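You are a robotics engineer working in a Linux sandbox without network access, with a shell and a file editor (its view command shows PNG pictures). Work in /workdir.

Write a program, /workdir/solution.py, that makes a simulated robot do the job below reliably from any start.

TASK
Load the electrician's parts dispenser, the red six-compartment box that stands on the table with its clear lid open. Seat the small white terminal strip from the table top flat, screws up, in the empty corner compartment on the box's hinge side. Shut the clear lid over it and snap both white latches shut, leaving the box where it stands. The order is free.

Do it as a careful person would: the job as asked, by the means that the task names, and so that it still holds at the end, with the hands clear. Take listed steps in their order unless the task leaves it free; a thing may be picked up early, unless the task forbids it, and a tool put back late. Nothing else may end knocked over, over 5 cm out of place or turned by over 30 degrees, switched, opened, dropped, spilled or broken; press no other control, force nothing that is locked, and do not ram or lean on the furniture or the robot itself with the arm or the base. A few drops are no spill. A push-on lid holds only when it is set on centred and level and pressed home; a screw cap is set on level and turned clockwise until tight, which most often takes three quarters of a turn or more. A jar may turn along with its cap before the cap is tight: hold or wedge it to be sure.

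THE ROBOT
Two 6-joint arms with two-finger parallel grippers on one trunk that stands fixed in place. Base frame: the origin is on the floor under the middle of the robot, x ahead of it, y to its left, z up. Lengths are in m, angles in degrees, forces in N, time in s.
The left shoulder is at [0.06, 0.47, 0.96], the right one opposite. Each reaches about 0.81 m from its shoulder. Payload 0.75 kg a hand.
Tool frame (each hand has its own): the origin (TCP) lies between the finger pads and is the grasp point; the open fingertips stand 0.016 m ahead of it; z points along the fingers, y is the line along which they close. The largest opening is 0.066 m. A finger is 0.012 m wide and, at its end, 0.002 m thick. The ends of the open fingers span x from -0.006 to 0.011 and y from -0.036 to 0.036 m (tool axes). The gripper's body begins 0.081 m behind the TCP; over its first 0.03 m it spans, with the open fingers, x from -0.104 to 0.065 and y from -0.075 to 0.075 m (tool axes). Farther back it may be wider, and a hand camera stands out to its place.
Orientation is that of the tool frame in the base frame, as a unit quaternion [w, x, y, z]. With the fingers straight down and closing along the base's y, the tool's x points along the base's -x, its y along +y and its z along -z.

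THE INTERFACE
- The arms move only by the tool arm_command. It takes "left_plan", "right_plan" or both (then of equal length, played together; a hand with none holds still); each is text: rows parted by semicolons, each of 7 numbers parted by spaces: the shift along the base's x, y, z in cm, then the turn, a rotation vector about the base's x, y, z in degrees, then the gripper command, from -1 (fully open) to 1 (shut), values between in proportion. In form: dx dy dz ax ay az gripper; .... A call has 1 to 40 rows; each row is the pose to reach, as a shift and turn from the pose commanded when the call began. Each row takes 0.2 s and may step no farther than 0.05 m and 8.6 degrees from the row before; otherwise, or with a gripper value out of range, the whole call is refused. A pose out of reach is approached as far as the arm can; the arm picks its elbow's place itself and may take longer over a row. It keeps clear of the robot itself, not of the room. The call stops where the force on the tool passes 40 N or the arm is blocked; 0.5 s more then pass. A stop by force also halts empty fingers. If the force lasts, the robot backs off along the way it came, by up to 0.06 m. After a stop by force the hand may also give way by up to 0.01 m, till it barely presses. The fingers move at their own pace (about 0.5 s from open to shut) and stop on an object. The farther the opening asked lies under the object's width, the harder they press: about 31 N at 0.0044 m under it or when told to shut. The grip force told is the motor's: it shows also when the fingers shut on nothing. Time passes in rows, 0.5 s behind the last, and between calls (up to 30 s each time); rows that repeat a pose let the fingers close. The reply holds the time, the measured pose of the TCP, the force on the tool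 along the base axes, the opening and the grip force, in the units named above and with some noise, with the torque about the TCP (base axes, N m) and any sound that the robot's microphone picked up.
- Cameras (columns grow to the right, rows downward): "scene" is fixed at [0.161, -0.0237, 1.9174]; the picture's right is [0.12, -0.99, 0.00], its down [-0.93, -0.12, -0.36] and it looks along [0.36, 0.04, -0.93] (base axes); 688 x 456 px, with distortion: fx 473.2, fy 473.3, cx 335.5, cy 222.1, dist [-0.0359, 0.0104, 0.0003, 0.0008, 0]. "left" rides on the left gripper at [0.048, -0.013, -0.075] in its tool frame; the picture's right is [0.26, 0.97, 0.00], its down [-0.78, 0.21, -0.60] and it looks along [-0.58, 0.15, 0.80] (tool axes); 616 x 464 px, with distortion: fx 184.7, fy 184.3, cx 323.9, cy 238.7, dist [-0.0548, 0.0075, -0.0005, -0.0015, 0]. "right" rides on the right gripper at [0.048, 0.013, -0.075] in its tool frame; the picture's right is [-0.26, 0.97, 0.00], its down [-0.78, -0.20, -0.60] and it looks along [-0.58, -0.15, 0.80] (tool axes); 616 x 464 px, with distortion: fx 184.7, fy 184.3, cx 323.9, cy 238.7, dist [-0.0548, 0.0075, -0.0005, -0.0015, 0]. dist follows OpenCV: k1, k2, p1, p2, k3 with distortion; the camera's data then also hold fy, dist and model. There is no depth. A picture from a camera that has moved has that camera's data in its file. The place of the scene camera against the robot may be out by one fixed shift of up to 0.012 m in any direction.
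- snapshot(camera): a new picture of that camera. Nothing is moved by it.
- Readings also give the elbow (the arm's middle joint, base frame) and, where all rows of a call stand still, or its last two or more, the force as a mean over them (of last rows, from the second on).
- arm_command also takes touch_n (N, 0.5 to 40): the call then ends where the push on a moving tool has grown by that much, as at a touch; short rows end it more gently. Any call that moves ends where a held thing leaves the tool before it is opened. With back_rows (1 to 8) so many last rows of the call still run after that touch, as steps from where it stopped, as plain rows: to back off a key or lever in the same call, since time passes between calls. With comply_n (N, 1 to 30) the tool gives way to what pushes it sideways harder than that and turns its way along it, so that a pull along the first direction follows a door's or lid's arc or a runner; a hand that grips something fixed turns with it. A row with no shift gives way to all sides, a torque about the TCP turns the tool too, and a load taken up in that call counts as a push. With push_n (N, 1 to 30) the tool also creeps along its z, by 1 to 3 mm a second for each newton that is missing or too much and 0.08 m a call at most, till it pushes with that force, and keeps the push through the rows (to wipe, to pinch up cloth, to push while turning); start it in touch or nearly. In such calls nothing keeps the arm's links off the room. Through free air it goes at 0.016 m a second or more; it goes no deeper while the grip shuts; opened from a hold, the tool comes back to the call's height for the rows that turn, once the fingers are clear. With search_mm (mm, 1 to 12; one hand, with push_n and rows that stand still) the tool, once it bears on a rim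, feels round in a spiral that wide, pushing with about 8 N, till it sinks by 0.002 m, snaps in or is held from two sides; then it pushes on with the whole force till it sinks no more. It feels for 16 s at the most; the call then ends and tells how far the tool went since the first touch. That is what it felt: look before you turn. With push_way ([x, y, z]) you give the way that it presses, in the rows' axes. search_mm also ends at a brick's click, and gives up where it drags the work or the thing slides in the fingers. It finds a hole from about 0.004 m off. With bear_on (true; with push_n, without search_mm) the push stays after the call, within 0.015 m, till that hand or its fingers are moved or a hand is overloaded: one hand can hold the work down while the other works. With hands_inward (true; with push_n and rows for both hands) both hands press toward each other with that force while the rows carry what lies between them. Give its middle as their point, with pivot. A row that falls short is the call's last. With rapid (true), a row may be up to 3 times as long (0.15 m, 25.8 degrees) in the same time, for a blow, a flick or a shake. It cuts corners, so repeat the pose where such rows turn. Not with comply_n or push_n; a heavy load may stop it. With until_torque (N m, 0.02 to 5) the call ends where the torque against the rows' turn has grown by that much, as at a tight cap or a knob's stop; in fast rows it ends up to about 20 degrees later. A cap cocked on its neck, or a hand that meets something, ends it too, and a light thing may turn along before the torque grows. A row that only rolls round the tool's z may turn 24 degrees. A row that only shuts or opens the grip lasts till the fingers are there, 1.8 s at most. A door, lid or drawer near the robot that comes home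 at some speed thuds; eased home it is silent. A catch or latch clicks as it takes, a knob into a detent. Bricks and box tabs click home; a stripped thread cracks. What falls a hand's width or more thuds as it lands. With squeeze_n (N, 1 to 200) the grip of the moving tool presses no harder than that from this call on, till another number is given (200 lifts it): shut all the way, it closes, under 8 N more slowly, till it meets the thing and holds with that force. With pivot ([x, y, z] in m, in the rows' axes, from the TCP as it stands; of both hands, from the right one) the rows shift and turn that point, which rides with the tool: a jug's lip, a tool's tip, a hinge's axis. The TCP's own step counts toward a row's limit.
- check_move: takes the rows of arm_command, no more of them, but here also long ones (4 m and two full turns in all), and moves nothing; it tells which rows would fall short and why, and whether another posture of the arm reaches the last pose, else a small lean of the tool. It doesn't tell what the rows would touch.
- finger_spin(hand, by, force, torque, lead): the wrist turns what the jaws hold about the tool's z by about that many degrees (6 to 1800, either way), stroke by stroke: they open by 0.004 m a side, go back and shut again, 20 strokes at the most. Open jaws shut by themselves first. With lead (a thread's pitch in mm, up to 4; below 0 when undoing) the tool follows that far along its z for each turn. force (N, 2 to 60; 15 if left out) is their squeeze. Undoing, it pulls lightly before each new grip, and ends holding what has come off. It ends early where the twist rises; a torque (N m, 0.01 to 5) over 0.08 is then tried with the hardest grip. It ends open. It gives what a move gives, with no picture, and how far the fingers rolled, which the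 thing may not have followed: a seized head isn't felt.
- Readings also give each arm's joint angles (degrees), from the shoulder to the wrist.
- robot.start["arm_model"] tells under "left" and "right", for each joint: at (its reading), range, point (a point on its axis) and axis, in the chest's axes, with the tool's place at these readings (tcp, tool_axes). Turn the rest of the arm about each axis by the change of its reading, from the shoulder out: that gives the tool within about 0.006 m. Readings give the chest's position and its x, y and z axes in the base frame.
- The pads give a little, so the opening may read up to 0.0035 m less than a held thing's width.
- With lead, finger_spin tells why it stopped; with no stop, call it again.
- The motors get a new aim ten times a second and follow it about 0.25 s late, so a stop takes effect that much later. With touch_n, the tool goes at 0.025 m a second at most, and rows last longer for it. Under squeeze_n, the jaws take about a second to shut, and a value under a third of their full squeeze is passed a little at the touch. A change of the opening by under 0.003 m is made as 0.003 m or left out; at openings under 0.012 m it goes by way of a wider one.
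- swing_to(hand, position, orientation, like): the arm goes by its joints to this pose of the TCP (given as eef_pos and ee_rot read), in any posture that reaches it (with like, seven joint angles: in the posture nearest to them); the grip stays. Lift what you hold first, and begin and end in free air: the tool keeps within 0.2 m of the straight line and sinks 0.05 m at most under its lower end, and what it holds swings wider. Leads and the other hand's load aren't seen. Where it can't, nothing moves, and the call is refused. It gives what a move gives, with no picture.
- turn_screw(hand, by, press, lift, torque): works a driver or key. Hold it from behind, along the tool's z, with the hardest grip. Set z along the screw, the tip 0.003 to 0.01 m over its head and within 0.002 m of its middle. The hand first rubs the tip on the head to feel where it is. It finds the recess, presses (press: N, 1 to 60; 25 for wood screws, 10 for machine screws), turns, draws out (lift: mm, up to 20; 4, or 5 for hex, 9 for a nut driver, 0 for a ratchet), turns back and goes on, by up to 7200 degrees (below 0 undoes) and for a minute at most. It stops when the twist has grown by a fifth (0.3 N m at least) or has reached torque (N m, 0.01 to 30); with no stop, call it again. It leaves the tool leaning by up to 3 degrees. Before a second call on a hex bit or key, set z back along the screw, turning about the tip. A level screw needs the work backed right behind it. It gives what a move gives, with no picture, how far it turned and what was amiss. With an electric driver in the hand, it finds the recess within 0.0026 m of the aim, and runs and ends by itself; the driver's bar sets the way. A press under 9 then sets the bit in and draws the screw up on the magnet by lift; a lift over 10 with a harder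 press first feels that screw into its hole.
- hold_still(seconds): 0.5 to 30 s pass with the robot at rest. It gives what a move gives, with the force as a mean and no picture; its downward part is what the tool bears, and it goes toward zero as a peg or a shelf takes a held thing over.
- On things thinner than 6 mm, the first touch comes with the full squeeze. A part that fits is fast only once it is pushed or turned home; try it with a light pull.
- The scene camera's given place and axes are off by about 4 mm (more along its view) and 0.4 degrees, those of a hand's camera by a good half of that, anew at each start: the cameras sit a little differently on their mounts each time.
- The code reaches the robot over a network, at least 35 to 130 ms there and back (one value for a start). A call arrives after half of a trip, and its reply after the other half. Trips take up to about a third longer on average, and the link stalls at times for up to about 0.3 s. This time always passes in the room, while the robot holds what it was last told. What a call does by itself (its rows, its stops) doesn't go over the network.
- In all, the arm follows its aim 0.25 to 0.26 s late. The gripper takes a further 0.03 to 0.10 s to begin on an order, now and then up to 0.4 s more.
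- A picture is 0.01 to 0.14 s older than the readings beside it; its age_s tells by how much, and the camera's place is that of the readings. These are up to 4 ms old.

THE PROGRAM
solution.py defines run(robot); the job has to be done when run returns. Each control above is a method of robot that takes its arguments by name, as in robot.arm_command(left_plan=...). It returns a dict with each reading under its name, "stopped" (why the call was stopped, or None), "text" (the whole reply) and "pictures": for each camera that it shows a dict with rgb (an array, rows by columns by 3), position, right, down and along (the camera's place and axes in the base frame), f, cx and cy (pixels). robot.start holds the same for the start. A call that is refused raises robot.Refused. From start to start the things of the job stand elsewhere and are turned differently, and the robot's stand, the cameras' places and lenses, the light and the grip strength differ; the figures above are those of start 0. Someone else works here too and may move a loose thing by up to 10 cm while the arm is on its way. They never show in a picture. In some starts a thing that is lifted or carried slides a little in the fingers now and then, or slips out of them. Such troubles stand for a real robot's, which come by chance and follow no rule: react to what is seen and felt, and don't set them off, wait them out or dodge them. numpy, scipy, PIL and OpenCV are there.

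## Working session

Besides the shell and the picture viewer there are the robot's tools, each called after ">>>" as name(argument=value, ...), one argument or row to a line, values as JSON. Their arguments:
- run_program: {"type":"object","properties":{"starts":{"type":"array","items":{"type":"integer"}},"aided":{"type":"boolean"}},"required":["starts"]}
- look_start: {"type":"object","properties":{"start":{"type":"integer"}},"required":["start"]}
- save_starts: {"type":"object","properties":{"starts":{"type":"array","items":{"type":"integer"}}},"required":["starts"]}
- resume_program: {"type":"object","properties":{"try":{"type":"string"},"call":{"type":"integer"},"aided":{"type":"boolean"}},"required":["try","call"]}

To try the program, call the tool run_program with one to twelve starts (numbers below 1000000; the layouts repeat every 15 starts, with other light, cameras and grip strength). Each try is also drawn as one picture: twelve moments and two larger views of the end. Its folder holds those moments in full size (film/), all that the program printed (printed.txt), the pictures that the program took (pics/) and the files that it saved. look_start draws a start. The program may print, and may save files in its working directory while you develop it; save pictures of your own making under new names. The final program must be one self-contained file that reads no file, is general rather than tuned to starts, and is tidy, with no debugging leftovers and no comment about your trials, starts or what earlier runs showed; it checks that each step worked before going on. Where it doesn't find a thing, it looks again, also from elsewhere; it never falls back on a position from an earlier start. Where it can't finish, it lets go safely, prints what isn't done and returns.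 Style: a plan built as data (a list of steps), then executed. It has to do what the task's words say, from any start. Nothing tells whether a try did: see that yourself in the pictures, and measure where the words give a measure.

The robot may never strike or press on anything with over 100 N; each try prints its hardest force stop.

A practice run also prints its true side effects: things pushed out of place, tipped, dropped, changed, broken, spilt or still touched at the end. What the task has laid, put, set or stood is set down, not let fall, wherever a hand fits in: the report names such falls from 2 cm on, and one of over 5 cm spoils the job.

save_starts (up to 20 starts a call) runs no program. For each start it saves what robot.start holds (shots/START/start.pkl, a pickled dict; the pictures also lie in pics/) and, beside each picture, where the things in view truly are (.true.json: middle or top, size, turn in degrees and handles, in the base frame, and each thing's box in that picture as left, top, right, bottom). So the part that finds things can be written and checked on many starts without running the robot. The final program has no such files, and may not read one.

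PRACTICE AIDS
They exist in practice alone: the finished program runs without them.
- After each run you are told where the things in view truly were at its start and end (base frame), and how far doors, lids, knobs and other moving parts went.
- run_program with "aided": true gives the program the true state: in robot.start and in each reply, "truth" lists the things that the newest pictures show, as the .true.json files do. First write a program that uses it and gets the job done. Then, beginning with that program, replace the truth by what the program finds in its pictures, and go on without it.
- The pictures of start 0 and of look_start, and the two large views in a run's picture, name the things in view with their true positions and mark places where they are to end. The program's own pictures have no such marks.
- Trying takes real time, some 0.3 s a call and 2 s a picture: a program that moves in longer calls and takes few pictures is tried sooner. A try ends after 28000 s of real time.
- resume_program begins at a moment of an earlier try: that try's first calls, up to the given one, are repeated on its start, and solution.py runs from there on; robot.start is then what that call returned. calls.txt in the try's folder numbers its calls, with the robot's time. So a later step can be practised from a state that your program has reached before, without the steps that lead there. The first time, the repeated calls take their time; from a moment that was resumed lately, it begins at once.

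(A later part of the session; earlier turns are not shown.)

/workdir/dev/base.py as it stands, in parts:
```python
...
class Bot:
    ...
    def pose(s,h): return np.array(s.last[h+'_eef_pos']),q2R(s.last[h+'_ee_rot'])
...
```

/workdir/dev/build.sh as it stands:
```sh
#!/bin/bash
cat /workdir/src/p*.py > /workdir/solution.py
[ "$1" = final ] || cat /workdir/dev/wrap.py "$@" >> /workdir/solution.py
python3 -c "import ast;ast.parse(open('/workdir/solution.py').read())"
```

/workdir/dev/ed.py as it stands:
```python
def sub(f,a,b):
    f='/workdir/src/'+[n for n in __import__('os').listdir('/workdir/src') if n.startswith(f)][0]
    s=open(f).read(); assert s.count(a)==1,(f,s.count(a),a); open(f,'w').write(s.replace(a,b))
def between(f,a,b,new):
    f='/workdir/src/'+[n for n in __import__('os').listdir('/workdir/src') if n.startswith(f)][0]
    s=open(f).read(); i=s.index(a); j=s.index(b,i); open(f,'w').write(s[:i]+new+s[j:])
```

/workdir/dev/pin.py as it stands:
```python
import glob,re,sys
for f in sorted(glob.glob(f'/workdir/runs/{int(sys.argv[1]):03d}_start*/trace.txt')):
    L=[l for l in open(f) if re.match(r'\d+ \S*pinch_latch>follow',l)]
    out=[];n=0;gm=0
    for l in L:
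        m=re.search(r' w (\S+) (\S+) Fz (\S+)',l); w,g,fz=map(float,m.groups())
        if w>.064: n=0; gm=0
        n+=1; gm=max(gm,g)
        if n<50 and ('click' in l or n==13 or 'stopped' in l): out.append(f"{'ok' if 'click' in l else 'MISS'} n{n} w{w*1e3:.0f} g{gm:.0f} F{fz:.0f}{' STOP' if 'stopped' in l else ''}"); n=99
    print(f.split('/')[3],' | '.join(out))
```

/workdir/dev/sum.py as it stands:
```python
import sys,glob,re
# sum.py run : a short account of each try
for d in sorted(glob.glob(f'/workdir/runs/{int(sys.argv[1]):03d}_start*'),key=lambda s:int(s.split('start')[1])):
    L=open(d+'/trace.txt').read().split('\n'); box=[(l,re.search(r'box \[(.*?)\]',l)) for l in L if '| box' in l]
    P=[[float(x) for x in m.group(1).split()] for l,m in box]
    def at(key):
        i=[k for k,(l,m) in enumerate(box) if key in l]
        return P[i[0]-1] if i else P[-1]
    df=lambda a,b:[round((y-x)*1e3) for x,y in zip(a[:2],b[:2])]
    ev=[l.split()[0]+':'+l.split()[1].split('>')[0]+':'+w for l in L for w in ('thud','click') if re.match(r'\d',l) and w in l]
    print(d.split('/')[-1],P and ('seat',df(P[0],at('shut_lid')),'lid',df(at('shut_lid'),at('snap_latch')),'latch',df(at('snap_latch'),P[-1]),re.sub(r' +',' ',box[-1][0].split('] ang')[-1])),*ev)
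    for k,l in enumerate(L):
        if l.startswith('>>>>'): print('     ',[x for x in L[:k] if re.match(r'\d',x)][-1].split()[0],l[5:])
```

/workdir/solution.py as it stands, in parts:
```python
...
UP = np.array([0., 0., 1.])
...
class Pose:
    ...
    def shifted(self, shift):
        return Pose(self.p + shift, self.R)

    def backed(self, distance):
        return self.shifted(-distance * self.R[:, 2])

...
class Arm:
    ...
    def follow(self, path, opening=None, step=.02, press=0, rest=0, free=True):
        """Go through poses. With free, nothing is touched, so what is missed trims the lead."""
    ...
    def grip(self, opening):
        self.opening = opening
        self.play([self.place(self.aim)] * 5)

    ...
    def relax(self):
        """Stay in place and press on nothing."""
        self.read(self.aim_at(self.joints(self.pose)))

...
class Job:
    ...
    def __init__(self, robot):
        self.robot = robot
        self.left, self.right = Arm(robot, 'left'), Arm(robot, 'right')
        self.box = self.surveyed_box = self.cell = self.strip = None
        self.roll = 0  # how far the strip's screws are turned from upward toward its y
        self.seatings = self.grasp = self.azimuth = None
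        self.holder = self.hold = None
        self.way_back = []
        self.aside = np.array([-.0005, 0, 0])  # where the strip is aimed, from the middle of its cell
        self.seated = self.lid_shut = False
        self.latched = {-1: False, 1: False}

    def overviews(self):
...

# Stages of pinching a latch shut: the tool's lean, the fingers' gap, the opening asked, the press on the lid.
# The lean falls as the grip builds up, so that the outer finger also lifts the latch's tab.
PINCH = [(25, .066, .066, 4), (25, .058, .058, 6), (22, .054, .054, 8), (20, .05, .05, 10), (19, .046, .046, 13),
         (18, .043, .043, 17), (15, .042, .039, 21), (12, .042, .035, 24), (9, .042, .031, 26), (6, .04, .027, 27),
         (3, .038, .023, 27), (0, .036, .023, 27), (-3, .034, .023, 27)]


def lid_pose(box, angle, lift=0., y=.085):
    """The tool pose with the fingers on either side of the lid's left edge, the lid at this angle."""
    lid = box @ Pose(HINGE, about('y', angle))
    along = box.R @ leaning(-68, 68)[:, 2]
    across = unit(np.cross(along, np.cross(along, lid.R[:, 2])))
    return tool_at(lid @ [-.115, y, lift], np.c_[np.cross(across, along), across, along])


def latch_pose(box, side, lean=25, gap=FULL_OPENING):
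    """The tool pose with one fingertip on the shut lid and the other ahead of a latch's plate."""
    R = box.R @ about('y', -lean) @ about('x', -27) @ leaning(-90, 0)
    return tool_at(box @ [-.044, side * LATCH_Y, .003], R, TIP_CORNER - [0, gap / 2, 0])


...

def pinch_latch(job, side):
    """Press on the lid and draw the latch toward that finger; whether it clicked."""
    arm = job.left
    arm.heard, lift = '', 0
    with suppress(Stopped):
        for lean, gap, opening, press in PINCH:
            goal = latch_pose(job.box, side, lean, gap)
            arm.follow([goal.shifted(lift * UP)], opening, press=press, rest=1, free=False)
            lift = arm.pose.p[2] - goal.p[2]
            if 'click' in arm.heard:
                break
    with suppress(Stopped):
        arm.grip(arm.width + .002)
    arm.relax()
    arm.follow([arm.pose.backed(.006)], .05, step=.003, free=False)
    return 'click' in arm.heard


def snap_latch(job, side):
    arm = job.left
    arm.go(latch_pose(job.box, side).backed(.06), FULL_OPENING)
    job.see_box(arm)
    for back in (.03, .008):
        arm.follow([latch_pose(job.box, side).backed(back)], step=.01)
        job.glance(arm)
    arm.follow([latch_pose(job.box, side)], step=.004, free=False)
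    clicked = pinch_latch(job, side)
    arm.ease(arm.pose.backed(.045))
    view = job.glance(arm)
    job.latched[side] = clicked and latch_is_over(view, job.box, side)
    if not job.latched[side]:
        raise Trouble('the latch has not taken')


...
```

>>> run_program(
  starts=[126,146,211,122,203],
  aided=true,
)

```text
start 126: the program ran to its end; ended at 115 s after 91 calls; force stops 0; side effects: none; picture: runs/039_start126/film.png
truly, at the start (base frame, m): terminal strip middle [0.371, -0.033, 0.887], turned 119.0 degrees; empty corner of the wiring compartment box top [0.566, 0.059, 0.888], turned -90.0 degrees; wiring compartment box lid middle [0.62, 0.124, 0.995], turned to 91.9 degrees (shut 0.0, open 92.0); wiring compartment box left latch middle [0.448, 0.185, 0.928], turned to 45.5 degrees (shut 0.0, open 80.0); wiring compartment box right latch middle [0.449, 0.061, 0.928], turned to 45.3 degrees (shut 0.0, open 80.0); voltage pen switch middle [0.448, 0.322, 0.903], slid to 0.0 (shut 0.0, open 0.01); voltage pen middle [0.46, 0.281, 0.889], turned -74.0 degrees; cartridge fuse middle [0.498, 0.126, 0.899], turned -87.0 degrees; wiring compartment box middle [0.533, 0.124, 0.908], turned -90.0 degrees; wire connector middle [0.503, 0.055, 0.9], turned -97.0 degrees; cartridge fuse middle [0.567, 0.186, 0.892], turned -88.0 degrees; wire connector middle [0.567, 0.12, 0.893], turned -86.0 degrees
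truly, at the end (base frame, m): terminal strip middle [0.371, -0.033, 0.887], turned 119.0 degrees; empty corner of the wiring compartment box top [0.566, 0.054, 0.886], turned -88.0 degrees; wiring compartment box lid middle [0.529, 0.116, 0.93], turned to -0.0 degrees (shut 0.0, open 92.0); wiring compartment box left latch middle [0.453, 0.176, 0.929], turned to 0.0 degrees (shut 0.0, open 80.0); wiring compartment box right latch middle [0.457, 0.052, 0.924], turned to 0.0 degrees (shut 0.0, open 80.0); voltage pen switch middle [0.446, 0.325, 0.919], slid to 0.0 (shut 0.0, open 0.01); voltage pen middle [0.456, 0.286, 0.898], turned -76.0 degrees; cartridge fuse middle [0.495, 0.118, 0.893], turned -86.0 degrees; wiring compartment box middle [0.53, 0.117, 0.905], turned -88.0 degrees; wire connector middle [0.501, 0.046, 0.891], turned -96.0 degrees; cartridge fuse middle [0.562, 0.181, 0.895], turned -85.0 degrees; wire connector middle [0.564, 0.113, 0.894], turned -85.0 degrees
truly, parts that move: wiring compartment box lid turns from 0 (shut) to 92 (open) degrees: 91.9 at the start, -0 to 91.9 on the way, -0 at the end; wiring compartment box left latch turns from 0 (shut) to 80 (open) degrees: 45.5 at the start, -0 to 45.7 on the way, 0 at the end; wiring compartment box right latch turns from 0 (shut) to 80 (open) degrees: 45.3 at the start, -0 to 45.3 on the way, 0 at the end; voltage pen switch slides from 0 (shut) to 10 (open) mm: 0 at the start, 0 to 0 on the way, 0 at the end; cabinet lift pawl turns from 0 (shut) to 40 (open) degrees: 0 at the start, 0 to 0 on the way, 0 at the end; socket parts drawer slides from 0 (shut) to 372 (open) mm: 0 at the start, 0 to 0 on the way, 0 at the end; cross-line laser switch slides from 0 (shut) to 24 (open)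 mm: 0 at the start, 0 to 0 on the way, 0 at the end; pipe bender lever turns from 0 (shut) to 100 (open) degrees: 0 at the start, 0 to 0 on the way, 0 at the end
Done: the strip is seated, the lid is shut and both latches have clicked.

start 146: the program ran to its end; ended at 110 s after 84 calls; force stops 0; side effects: none; picture: runs/039_start146/film.png
truly, at the start (base frame, m): terminal strip middle [0.498, -0.091, 0.887], turned 152.0 degrees; empty corner of the wiring compartment box top [0.566, 0.059, 0.888], turned -90.0 degrees; wiring compartment box lid middle [0.62, 0.124, 0.995], turned to 91.9 degrees (shut 0.0, open 92.0); wiring compartment box left latch middle [0.448, 0.185, 0.928], turned to 45.5 degrees (shut 0.0, open 80.0); wiring compartment box right latch middle [0.449, 0.061, 0.928], turned to 45.3 degrees (shut 0.0, open 80.0); voltage pen switch middle [0.448, 0.322, 0.903], slid to 0.0 (shut 0.0, open 0.01); cartridge fuse middle [0.498, 0.126, 0.899], turned -87.0 degrees; voltage pen middle [0.46, 0.281, 0.889], turned -74.0 degrees; wire connector middle [0.503, 0.055, 0.9], turned -97.0 degrees; wiring compartment box middle [0.533, 0.124, 0.908], turned -90.0 degrees; cartridge fuse middle [0.567, 0.186, 0.892], turned -88.0 degrees; wire connector middle [0.567, 0.12, 0.893], turned -86.0 degrees
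truly, at the end (base frame, m): terminal strip middle [0.498, -0.091, 0.887], turned 152.0 degrees; empty corner of the wiring compartment box top [0.565, 0.053, 0.886], turned -89.0 degrees; wiring compartment box lid middle [0.529, 0.115, 0.931], turned to -0.0 degrees (shut 0.0, open 92.0); wiring compartment box left latch middle [0.454, 0.177, 0.931], turned to 0.0 degrees (shut 0.0, open 80.0); wiring compartment box right latch middle [0.456, 0.053, 0.924], turned to 0.0 degrees (shut 0.0, open 80.0); voltage pen switch middle [0.445, 0.327, 0.908], slid to 0.0 (shut 0.0, open 0.01); voltage pen middle [0.457, 0.286, 0.892], turned -75.0 degrees; cartridge fuse middle [0.496, 0.118, 0.894], turned -84.0 degrees; wiring compartment box middle [0.53, 0.117, 0.906], turned -89.0 degrees; wire connector middle [0.502, 0.046, 0.891], turned -97.0 degrees; cartridge fuse middle [0.566, 0.179, 0.897], turned -86.0 degrees; wire connector middle [0.566, 0.111, 0.895], turned -85.0 degrees
truly, parts that move: wiring compartment box lid turns from 0 (shut) to 92 (open) degrees: 91.9 at the start, -0 to 91.9 on the way, -0 at the end; wiring compartment box left latch turns from 0 (shut) to 80 (open) degrees: 45.5 at the start, -0 to 45.7 on the way, 0 at the end; wiring compartment box right latch turns from 0 (shut) to 80 (open) degrees: 45.3 at the start, -0 to 45.3 on the way, 0 at the end; voltage pen switch slides from 0 (shut) to 10 (open) mm: 0 at the start, 0 to 0 on the way, 0 at the end; cabinet lift pawl turns from 0 (shut) to 40 (open) degrees: 0 at the start, 0 to 0 on the way, 0 at the end; socket parts drawer slides from 0 (shut) to 372 (open) mm: 0 at the start, 0 to 0 on the way, 0 at the end; cross-line laser switch slides from 0 (shut) to 24 (open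) mm: 0 at the start, 0 to 0 on the way, 0 at the end; pipe bender lever turns from 0 (shut) to 100 (open) degrees: 0 at the start, 0 to 0 on the way, 0 at the end
Done: the strip is seated, the lid is shut and both latches have clicked.

start 211: the program ran to its end; ended at 110 s after 83 calls; force stops 0; side effects: none; picture: runs/039_start211/film.png
truly, at the start (base frame, m): terminal strip middle [0.451, -0.051, 0.887], turned -106.0 degrees; empty corner of the wiring compartment box top [0.616, 0.109, 0.888], turned -90.0 degrees; wiring compartment box lid middle [0.67, 0.174, 0.995], turned to 91.9 degrees (shut 0.0, open 92.0); wiring compartment box left latch middle [0.498, 0.235, 0.928], turned to 45.5 degrees (shut 0.0, open 80.0); wiring compartment box right latch middle [0.499, 0.111, 0.928], turned to 45.3 degrees (shut 0.0, open 80.0); voltage pen switch middle [0.498, 0.372, 0.903], slid to 0.0 (shut 0.0, open 0.01); voltage pen middle [0.51, 0.331, 0.889], turned -74.0 degrees; cartridge fuse middle [0.548, 0.176, 0.899], turned -87.0 degrees; wiring compartment box middle [0.583, 0.174, 0.908], turned -90.0 degrees; wire connector middle [0.553, 0.105, 0.9], turned -97.0 degrees; cartridge fuse middle [0.617, 0.236, 0.892], turned -88.0 degrees
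truly, at the end (base frame, m): terminal strip middle [0.451, -0.051, 0.887], turned -106.0 degrees; empty corner of the wiring compartment box top [0.621, 0.097, 0.886], turned -88.0 degrees; wiring compartment box lid middle [0.584, 0.16, 0.929], turned to -0.0 degrees (shut 0.0, open 92.0); wiring compartment box left latch middle [0.508, 0.219, 0.929], turned to 0.0 degrees (shut 0.0, open 80.0); wiring compartment box right latch middle [0.512, 0.095, 0.924], turned to 0.0 degrees (shut 0.0, open 80.0); voltage pen switch middle [0.498, 0.37, 0.92], slid to 0.0 (shut 0.0, open 0.01); voltage pen middle [0.508, 0.332, 0.898], turned -75.0 degrees; cartridge fuse middle [0.55, 0.162, 0.893], turned -85.0 degrees; wiring compartment box middle [0.585, 0.161, 0.905], turned -88.0 degrees; cartridge fuse middle [0.617, 0.224, 0.895], turned -85.0 degrees
truly, parts that move: wiring compartment box lid turns from 0 (shut) to 92 (open) degrees: 91.9 at the start, -0 to 91.9 on the way, -0 at the end; wiring compartment box left latch turns from 0 (shut) to 80 (open) degrees: 45.5 at the start, -0 to 45.7 on the way, 0 at the end; wiring compartment box right latch turns from 0 (shut) to 80 (open) degrees: 45.3 at the start, -0 to 45.3 on the way, 0 at the end; voltage pen switch slides from 0 (shut) to 10 (open) mm: 0 at the start, 0 to 0 on the way, 0 at the end; socket parts drawer slides from 0 (shut) to 372 (open) mm: 0 at the start, 0 to 0 on the way, 0 at the end; pipe bender lever turns from 0 (shut) to 100 (open) degrees: 0 at the start, 0 to 0 on the way, 0 at the end; last length of the pipe in the bender turns from 0 (shut) to 30 (open) degrees: 0 at the start, 0 to 0 on the way, 0 at the end; cross-line laser switch slides from 0 (shut) to 24 (open) mm: 0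 at the start, 0 to 0 on the way, 0 at the end
Done: the strip is seated, the lid is shut and both latches have clicked.

start 122: the program ran to its end; ended at 111 s after 88 calls; force stops 0; side effects: none; picture: runs/039_start122/film.png
truly, at the start (base frame, m): terminal strip middle [0.457, -0.187, 0.887], turned -127.0 degrees; empty corner of the wiring compartment box top [0.566, 0.009, 0.888], turned -90.0 degrees; wiring compartment box lid middle [0.62, 0.074, 0.995], turned to 91.9 degrees (shut 0.0, open 92.0); wiring compartment box left latch middle [0.448, 0.135, 0.928], turned to 45.5 degrees (shut 0.0, open 80.0); wiring compartment box right latch middle [0.449, 0.011, 0.928], turned to 45.3 degrees (shut 0.0, open 80.0); pipe bender lever middle [0.532, 0.542, 0.945], turned to 0.0 degrees (shut 0.0, open 100.0); voltage pen switch middle [0.448, 0.272, 0.903], slid to 0.0 (shut 0.0, open 0.01); last length of the pipe in the bender middle [0.58, 0.524, 0.92], turned to 0.0 degrees (shut 0.0, open 30.0); voltage pen middle [0.46, 0.231, 0.889], turned -74.0 degrees; fourth length of the pipe in the bender middle [0.58, 0.608, 0.92], turned to 0.0 degrees (shut 0.0, open 23.0); pipe bender roller middle [0.556, 0.66, 0.92], turned to 0.0 degrees (shut 0.0, open 360.0); third length of the pipe in the bender middle [0.58, 0.631, 0.92], turned to 0.0 degrees (shut 0.0, open 23.0); second length of the pipe in the bender middle [0.58, 0.655, 0.92], turned to 0.0 degrees (shut 0.0, open 23.0)
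truly, at the end (base frame, m): terminal strip middle [0.457, -0.187, 0.887], turned -127.0 degrees; empty corner of the wiring compartment box top [0.575, 0.003, 0.886], turned -89.0 degrees; wiring compartment box lid middle [0.539, 0.065, 0.929], turned to -0.0 degrees (shut 0.0, open 92.0); wiring compartment box left latch middle [0.463, 0.126, 0.929], turned to 0.0 degrees (shut 0.0, open 80.0); wiring compartment box right latch middle [0.466, 0.002, 0.924], turned to 0.0 degrees (shut 0.0, open 80.0); pipe bender lever middle [0.532, 0.542, 0.945], turned to 0.0 degrees (shut 0.0, open 100.0); voltage pen switch middle [0.447, 0.275, 0.919], slid to 0.0 (shut 0.0, open 0.01); last length of the pipe in the bender middle [0.58, 0.524, 0.92], turned to 0.0 degrees (shut 0.0, open 30.0); voltage pen middle [0.459, 0.236, 0.898], turned -73.0 degrees
truly, parts that move: wiring compartment box lid turns from 0 (shut) to 92 (open) degrees: 91.9 at the start, -0 to 91.9 on the way, -0 at the end; wiring compartment box left latch turns from 0 (shut) to 80 (open) degrees: 45.5 at the start, -0 to 45.7 on the way, 0 at the end; wiring compartment box right latch turns from 0 (shut) to 80 (open) degrees: 45.3 at the start, -0 to 45.3 on the way, 0 at the end; pipe bender lever turns from 0 (shut) to 100 (open) degrees: 0 at the start, 0 to 0 on the way, 0 at the end; voltage pen switch slides from 0 (shut) to 10 (open) mm: 0 at the start, 0 to 0 on the way, 0 at the end; last length of the pipe in the bender turns from 0 (shut) to 30 (open) degrees: 0 at the start, 0 to 0 on the way, 0 at the end; fourth length of the pipe in the bender turns from 0 (shut) to 23 (open) degrees: 0 at the start, 0 to 0 on the way, 0 at the end; pipe bender roller turns from 0 (shut) to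 360 (open) degrees: 0 at the start, 0 to 0 on the way, 0 at the end
Done: the strip is seated, the lid is shut and both latches have clicked.

start 203: the program ran to its end; ended at 115 s after 87 calls; force stops 0; side effects: none; picture: runs/039_start203/film.png
truly, at the start (base frame, m): terminal strip middle [0.554, -0.033, 0.887], turned 1.0 degrees; empty corner of the wiring compartment box top [0.566, 0.059, 0.888], turned -90.0 degrees; wiring compartment box lid middle [0.62, 0.124, 0.995], turned to 91.9 degrees (shut 0.0, open 92.0); wiring compartment box left latch middle [0.448, 0.185, 0.928], turned to 45.5 degrees (shut 0.0, open 80.0); wiring compartment box right latch middle [0.449, 0.061, 0.928], turned to 45.3 degrees (shut 0.0, open 80.0); voltage pen switch middle [0.448, 0.322, 0.903], slid to 0.0 (shut 0.0, open 0.01); voltage pen middle [0.46, 0.281, 0.889], turned -74.0 degrees; cartridge fuse middle [0.498, 0.126, 0.899], turned -87.0 degrees; wiring compartment box middle [0.533, 0.124, 0.908], turned -90.0 degrees; wire connector middle [0.503, 0.055, 0.9], turned -97.0 degrees; cartridge fuse middle [0.567, 0.186, 0.892], turned -88.0 degrees; wire connector middle [0.567, 0.12, 0.893], turned -86.0 degrees
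truly, at the end (base frame, m): terminal strip middle [0.554, -0.033, 0.887], turned 1.0 degrees; empty corner of the wiring compartment box top [0.577, 0.052, 0.886], turned -88.0 degrees; wiring compartment box lid middle [0.539, 0.114, 0.929], turned to -0.0 degrees (shut 0.0, open 92.0); wiring compartment box left latch middle [0.463, 0.174, 0.928], turned to 0.0 degrees (shut 0.0, open 80.0); wiring compartment box right latch middle [0.467, 0.05, 0.924], turned to 0.0 degrees (shut 0.0, open 80.0); voltage pen switch middle [0.444, 0.325, 0.92], slid to 0.0 (shut 0.0, open 0.01); voltage pen middle [0.455, 0.286, 0.898], turned -74.0 degrees; cartridge fuse middle [0.505, 0.115, 0.892], turned -86.0 degrees; wiring compartment box middle [0.541, 0.115, 0.905], turned -88.0 degrees; wire connector middle [0.513, 0.041, 0.891], turned -92.0 degrees; cartridge fuse middle [0.573, 0.178, 0.895], turned -86.0 degrees; wire connector middle [0.574, 0.109, 0.893], turned -84.0 degrees
truly, parts that move: wiring compartment box lid turns from 0 (shut) to 92 (open) degrees: 91.9 at the start, -0 to 91.9 on the way, -0 at the end; wiring compartment box left latch turns from 0 (shut) to 80 (open) degrees: 45.5 at the start, -0 to 45.7 on the way, 0 at the end; wiring compartment box right latch turns from 0 (shut) to 80 (open) degrees: 45.3 at the start, -0 to 45.3 on the way, 0 at the end; voltage pen switch slides from 0 (shut) to 10 (open) mm: 0 at the start, 0 to 0 on the way, 0 at the end; socket parts drawer slides from 0 (shut) to 372 (open) mm: 0 at the start, 0 to 0 on the way, 0 at the end; cross-line laser switch slides from 0 (shut) to 24 (open) mm: 0 at the start, 0 to 0 on the way, 0 at the end; pipe bender lever turns from 0 (shut) to 100 (open) degrees: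 0 at the start, 0 to 0 on the way, 0 at the end; last length of the pipe in the bender turns from 0 (shut) to 30 (open) degrees: 0 at the start, 0 to 0 on the way, 0 at the end
Done: the strip is seated, the lid is shut and both latches have clicked.
```

```bash
cd /workdir; python3 dev/pin.py 39; python3 dev/sum.py 39 | cut -c1-80 | grep start; diff dev/src_036/p5_job.py src/p5_job.py; for s in 126 122; do dev/lt.sh 039_start$s snap_latch | grep "pinch_latch>\|relax" | sed 's/[a-z_]*>[a-z_]* l [0-9.]* //' | awk '$6<0.0455' | cut -c1-150; done
```

```text
039_start122 ok n8 w39 g9 F21 | ok n12 w39 g23 F25
039_start126 ok n11 w40 g22 F24 | ok n12 w41 g22 F24
039_start146 ok n7 w41 g8 F19 | ok n9 w36 g16 F24
039_start203 ok n9 w38 g23 F21 | ok n10 w33 g18 F26
039_start211 ok n8 w39 g12 F25 | ok n11 w29 g23 F24
039_start122 ('seat', [0, 0], 'lid', [-4, -2], 'latch', [8, -5], ' -0.0,0.0,0.0 
039_start126 ('seat', [0, 0], 'lid', [-4, -3], 'latch', [-1, -3], ' -0.0,0.0,0.0
039_start146 ('seat', [0, 0], 'lid', [-4, -2], 'latch', [-1, -5], ' -0.0,0.0,0.0
039_start203 ('seat', [0, 0], 'lid', [-5, -2], 'latch', [10, -6], ' -0.0,0.0,0.0
039_start211 ('seat', [0, 0], 'lid', [-4, -2], 'latch', [3, -11], ' -0.0,0.0,0.0
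322,324c322,324
< PINCH = [(25, .066, .066, 4), (25, .058, .058, 6), (22, .054, .054, 6), (20, .05, .05, 8), (19, .046, .046, 11),
<          (18, .043, .043, 14), (15, .042, .04, 16), (12, .042, .037, 17), (9, .042, .034, 18), (6, .042, .031, 19),
<          (3, .042, .031, 19), (0, .042, .031, 19)]
---
> PINCH = [(25, .066, .066, 4), (25, .058, .058, 6), (22, .054, .054, 8), (20, .05, .05, 10), (19, .046, .046, 13),
>          (18, .043, .043, 17), (15, .042, .039, 21), (12, .042, .035, 24), (9, .042, .031, 26), (6, .04, .027, 27),
>          (3, .038, .023, 27), (0, .036, .023, 27), (-3, .034, .023, 27)]
369c369
<     arm.follow([lid_pose(job.box, 0, .016, y) for y in (.096, .125)], step=.003, free=False)
---
>     arm.follow([lid_pose(job.box, 0, .018, y) for y in (.1, .125)], step=.003, free=False)
379c379
<     arm.heard = ''
---
>     arm.heard, lift = '', 0
382c382,384
<             arm.follow([latch_pose(job.box, side, lean, gap)], opening, press=press, rest=1, free=False)
---
>             goal = latch_pose(job.box, side, lean, gap)
>             arm.follow([goal.shifted(lift * UP)], opening, press=press, rest=1, free=False)
>             lift = arm.pose.p[2] - goal.p[2]
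387c389
<         arm.follow([arm.pose], rest=1, free=False)
---
>     arm.relax()
51 [0.4561 0.0558 0.9438] w 0.0434 9.1 Fz 19.6 | box [0.529 0.118 0.927] [2.8 0.2 0.5] ang -0.0,45.6,7.2 miss [-2. 0.9 -0.7 0.7 -0.4 -1.1]
52 [0.4567 0.0563 0.9446] w 0.0427 16.3 Fz 21.0 | box [0.529 0.117 0.927] [2.8 0.2 0. ] ang -0.0,45.6,6.0 miss [-1.9 1.3 -0.5 0.8 -0.2 -0.8]
53 [0.457 0.0568 0.9451] w 0.0426 21.9 Fz 22.3 | box [0.528 0.119 0.927] [2.8 0.2 0.5] ang -0.0,45.6,5.2 miss [-2.1 1.8 -0.7 0.5 -0.1 -0.5]
55 [0.4593 0.0573 0.9464] w 0.0402 21.9 Fz 24.0 click | box [0.528 0.118 0.927] [2.8 0.2 0. ] ang -0.0,45.6,-0.0 miss [-3.1 2.2 -0.8 0.7 -0.2 -1.1]
56 [0.4585 0.0576 0.9464] w 0.0429 2.7 Fz 27.9 | box [0.528 0.119 0.927] [2.8 0.2 0.5] ang -0.0,45.7,0.0
57 [0.459 0.0575 0.9475] w 0.0419 0.2 Fz 2.0 
76 [0.4538 0.1809 0.9465] w 0.0446 3.4 Fz 18.3 | box [0.529 0.116 0.926] [2.3 0.4 1.4] ang -0.0,7.8,0.0 miss [-3.2 -0.8 -0.6 0.4 0. -0.8]
77 [0.4544 0.1814 0.9473] w 0.0434 8.6 Fz 21.0 | box [0.529 0.117 0.926] [2.3 0.5 1.9] ang -0.0,7.1,0.0 miss [-3.5 -0.3 -0.7 0.4 0.1 -0.8]
78 [0.4547 0.1819 0.9479] w 0.0426 19.8 Fz 21.5 | box [0.528 0.117 0.926] [2.3 0.5 1.9] ang -0.0,5.5,0.0 miss [-3.6 0.2 -0.7 0.4 -0.4 -1. ]
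79 [0.4549 0.1823 0.9486] w 0.0429 20.5 Fz 22.8 | box [0.528 0.117 0.926] [2.3 0.5 1.9] ang -0.0,5.4,0.0 miss [-4. 0.6 -0.6 0.3 -0.2 -1.1]
80 [0.4553 0.1826 0.9491] w 0.0429 20.6 Fz 24.2 | box [0.527 0.118 0.926] [2.3 0.4 1.9] ang -0.0,5.1,0.0 miss [-5.1 0.8 -0.9 0.5 -0.2 -1.6]
81 [0.4573 0.1836 0.9503] w 0.043 20.8 Fz 25.5 | box [0.528 0.118 0.926] [1.4 2. 1.9] ang -0.0,4.8,0.0 miss [-4.8 1.7 -0. 0.4 -0.2 -1.5]
82 [0.4587 0.1829 0.9503] w 0.041 22.0 Fz 24.5 click | box [0.527 0.117 0.926] [1.8 1.1 1.4] ang -0.0,-0.0,0.0 miss [-5.1 1. -1.1 0.5 0. -1.6]
83 [0.4583 0.1823 0.9503] w 0.0437 0.5 Fz 27.3 | box [0.528 0.117 0.925] [2.3 0.1 1.9] ang -0.0,0.0,0.0
84 [0.4583 0.1823 0.9513] w 0.043 0.1 Fz 2.2 | box [0.529 0.117 0.926] [2.3 0.5 1.9] ang -0.0,0.0,0.0
50 [0.4623 0.0176 0.9342] w 0.0443 2.5 Fz 15.2 | box [0.532 0.069 0.927] [2.8 0.2 0.5] ang -0.0,45.6,7.8 miss [-2.4 -0.8 0.1 0.3 -0.1 -0.8]
51 [0.4631 0.0174 0.9357] w 0.0422 7.3 Fz 19.9 | box [0.532 0.069 0.927] [2.8 0.2 0.5] ang -0.0,45.6,6.5 miss [-2.5 -0.9 0.1 0.3 -0.2 -0.8]
52 [0.4637 0.0183 0.9377] w 0.0388 9.2 Fz 20.6 click | box [0.531 0.069 0.927] [2.8 0.2 0.5] ang -0.0,45.6,-0.0 miss [-2.5 0.1 0.8 0.3 -0.4 -1. ]
53 [0.4649 0.018 0.9369] w 0.043 4.5 Fz 25.8 | box [0.534 0.069 0.927] [2.8 0.3 0.9] ang -0.0,45.6,0.0
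54 [0.465 0.0175 0.9373] w 0.0415 1.1 Fz -1.1 
73 [0.462 0.1362 0.9398] w 0.0443 3.8 Fz 16.0 | box [0.536 0.065 0.926] [2.3 0.5 1.9] ang -0.0,7.8,0.0 miss [-2.7 -1.9 -0.3 0.3 -0.5 -1.1]
74 [0.4626 0.1361 0.9417] w 0.0425 8.6 Fz 18.4 | box [0.535 0.066 0.926] [2.3 0.4 2.3] ang -0.0,7.1,0.0 miss [-3.1 -2. 0.5 0.2 -0.2 -1. ]
75 [0.4627 0.1365 0.9435] w 0.0418 14.8 Fz 21.9 | box [0.535 0.066 0.926] [2.3 0.4 2.3] ang -0.0,6.3,0.0 miss [-3.6 -1.5 0.6 0.1 -0.3 -1.1]
76 [0.4643 0.1382 0.9453] w 0.0412 23.1 Fz 20.9 | box [0.536 0.068 0.926] [0.9 2.7 2.3] ang -0.0,5.2,0.0 miss [-2.6 0.3 0.6 0.1 -0.7 -1.2]
77 [0.4655 0.139 0.9472] w 0.0412 22.3 Fz 24.2 | box [0.537 0.068 0.926] [-0.1 3.9 1.9] ang -0.0,5.0,0.0 miss [-3. 1.1 0.6 0.4 -0.6 -1.3]
78 [0.4666 0.139 0.9485] w 0.0412 23.4 Fz 23.6 | box [0.537 0.068 0.926] [-0.1 3.9 1.8] ang -0.0,4.8,0.0 miss [-3.7 1.1 0.2 0.5 -0.9 -1.5]
79 [0.4685 0.1389 0.9497] w 0.0391 23.3 Fz 24.7 click | box [0.537 0.068 0.926] [-0.1 3.9 1.8] ang -0.0,-0.0,0.0 miss [-3.6 1. 0.2 0.4 -0.6 -1.7]
80 [0.4682 0.1384 0.9492] w 0.0413 0.0 Fz 30.0 | box [0.537 0.067 0.925] [2.3 0.1 1.4] ang -0.0,0.0,0.0
81 [0.4687 0.1377 0.9497] w 0.041 0.1 Fz 2.6 | box [0.538 0.067 0.926] [2.3 0.4 1.4] ang -0.0,0.0,0.0
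```

```bash
cd /workdir/dev; cat > /tmp/e.py <<'E'
from ed import *
between('p5',"# Stages of pinching","def lid_pose",'''# Stages of pinching a latch shut: the tool's lean, the fingers' gap, the opening asked, the press on the lid.
# The lean falls as the grip builds up, so that the outer finger also lifts the latch's tab. In the last
# stages the tool is placed for a smaller gap than there is, so that the arm pushes on a stiff latch, too.
PINCH = [(25, .066, .066, 4), (25, .058, .058, 6), (22, .054, .054, 8), (20, .05, .05, 10), (19, .046, .046, 13),
         (18, .043, .043, 17), (15, .042, .039, 21), (12, .042, .035, 24), (9, .042, .031, 26), (6, .04, .027, 27),
         (3, .038, .023, 27), (0, .036, .023, 27), (-2, .032, .023, 27), (-3, .026, .023, 27)]


''')
between('p5',"def pinch_latch","def snap_latch",'''def pinch_latch(job, side):
    """Press on the lid and draw the latch toward that finger till it clicks."""
    arm = job.left
    arm.heard, lift = '', 0
    with suppress(Stopped):
        for lean, gap, opening, press in PINCH:
            goal = latch_pose(job.box, side, lean, gap)
            arm.follow([goal.shifted(lift * UP)], opening, press=press, rest=1, free=False)
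            lift = arm.pose.p[2] - goal.p[2]
            if 'click' in arm.heard:
                break
    with suppress(Stopped):
        arm.grip(arm.width + .002)
    arm.relax()
    with suppress(Stopped):
        arm.follow([arm.pose.backed(.006)], .05, step=.003, free=False)
    job.clicked[side] |= 'click' in arm.heard


''')
sub('p5',"    clicked = pinch_latch(job, side)\n","    pinch_latch(job, side)\n")
sub('p5',"job.latched[side] = clicked and","job.latched[side] = job.clicked[side] and")
sub('p5',"        self.latched = {-1: False, 1: False}\n","        self.clicked, self.latched = {-1: False, 1: False}, {-1: False, 1: False}\n")
E
PYTHONPATH=. python3 /tmp/e.py; sed -i 's/n==13/n==14/' pin.py; ./build.sh final; cp ../solution.py final_040.py; rm -rf src_040; cp -r ../src src_040; awk 'length>120' ../solution.py; tail -5 ../solution.py; diff final_036.py ../solution.py | grep -c '^[<>]'
```

```text
        if not clear or failures[step.goal] == TRIES:
            print('Not done:', ', '.join(left.goal for left in PLAN[index:] if not left.done(job)) + '.')
            return
        index = goals.index(step.again_from)
    print('Done: the strip is seated, the lid is shut and both latches have clicked.')
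32
```

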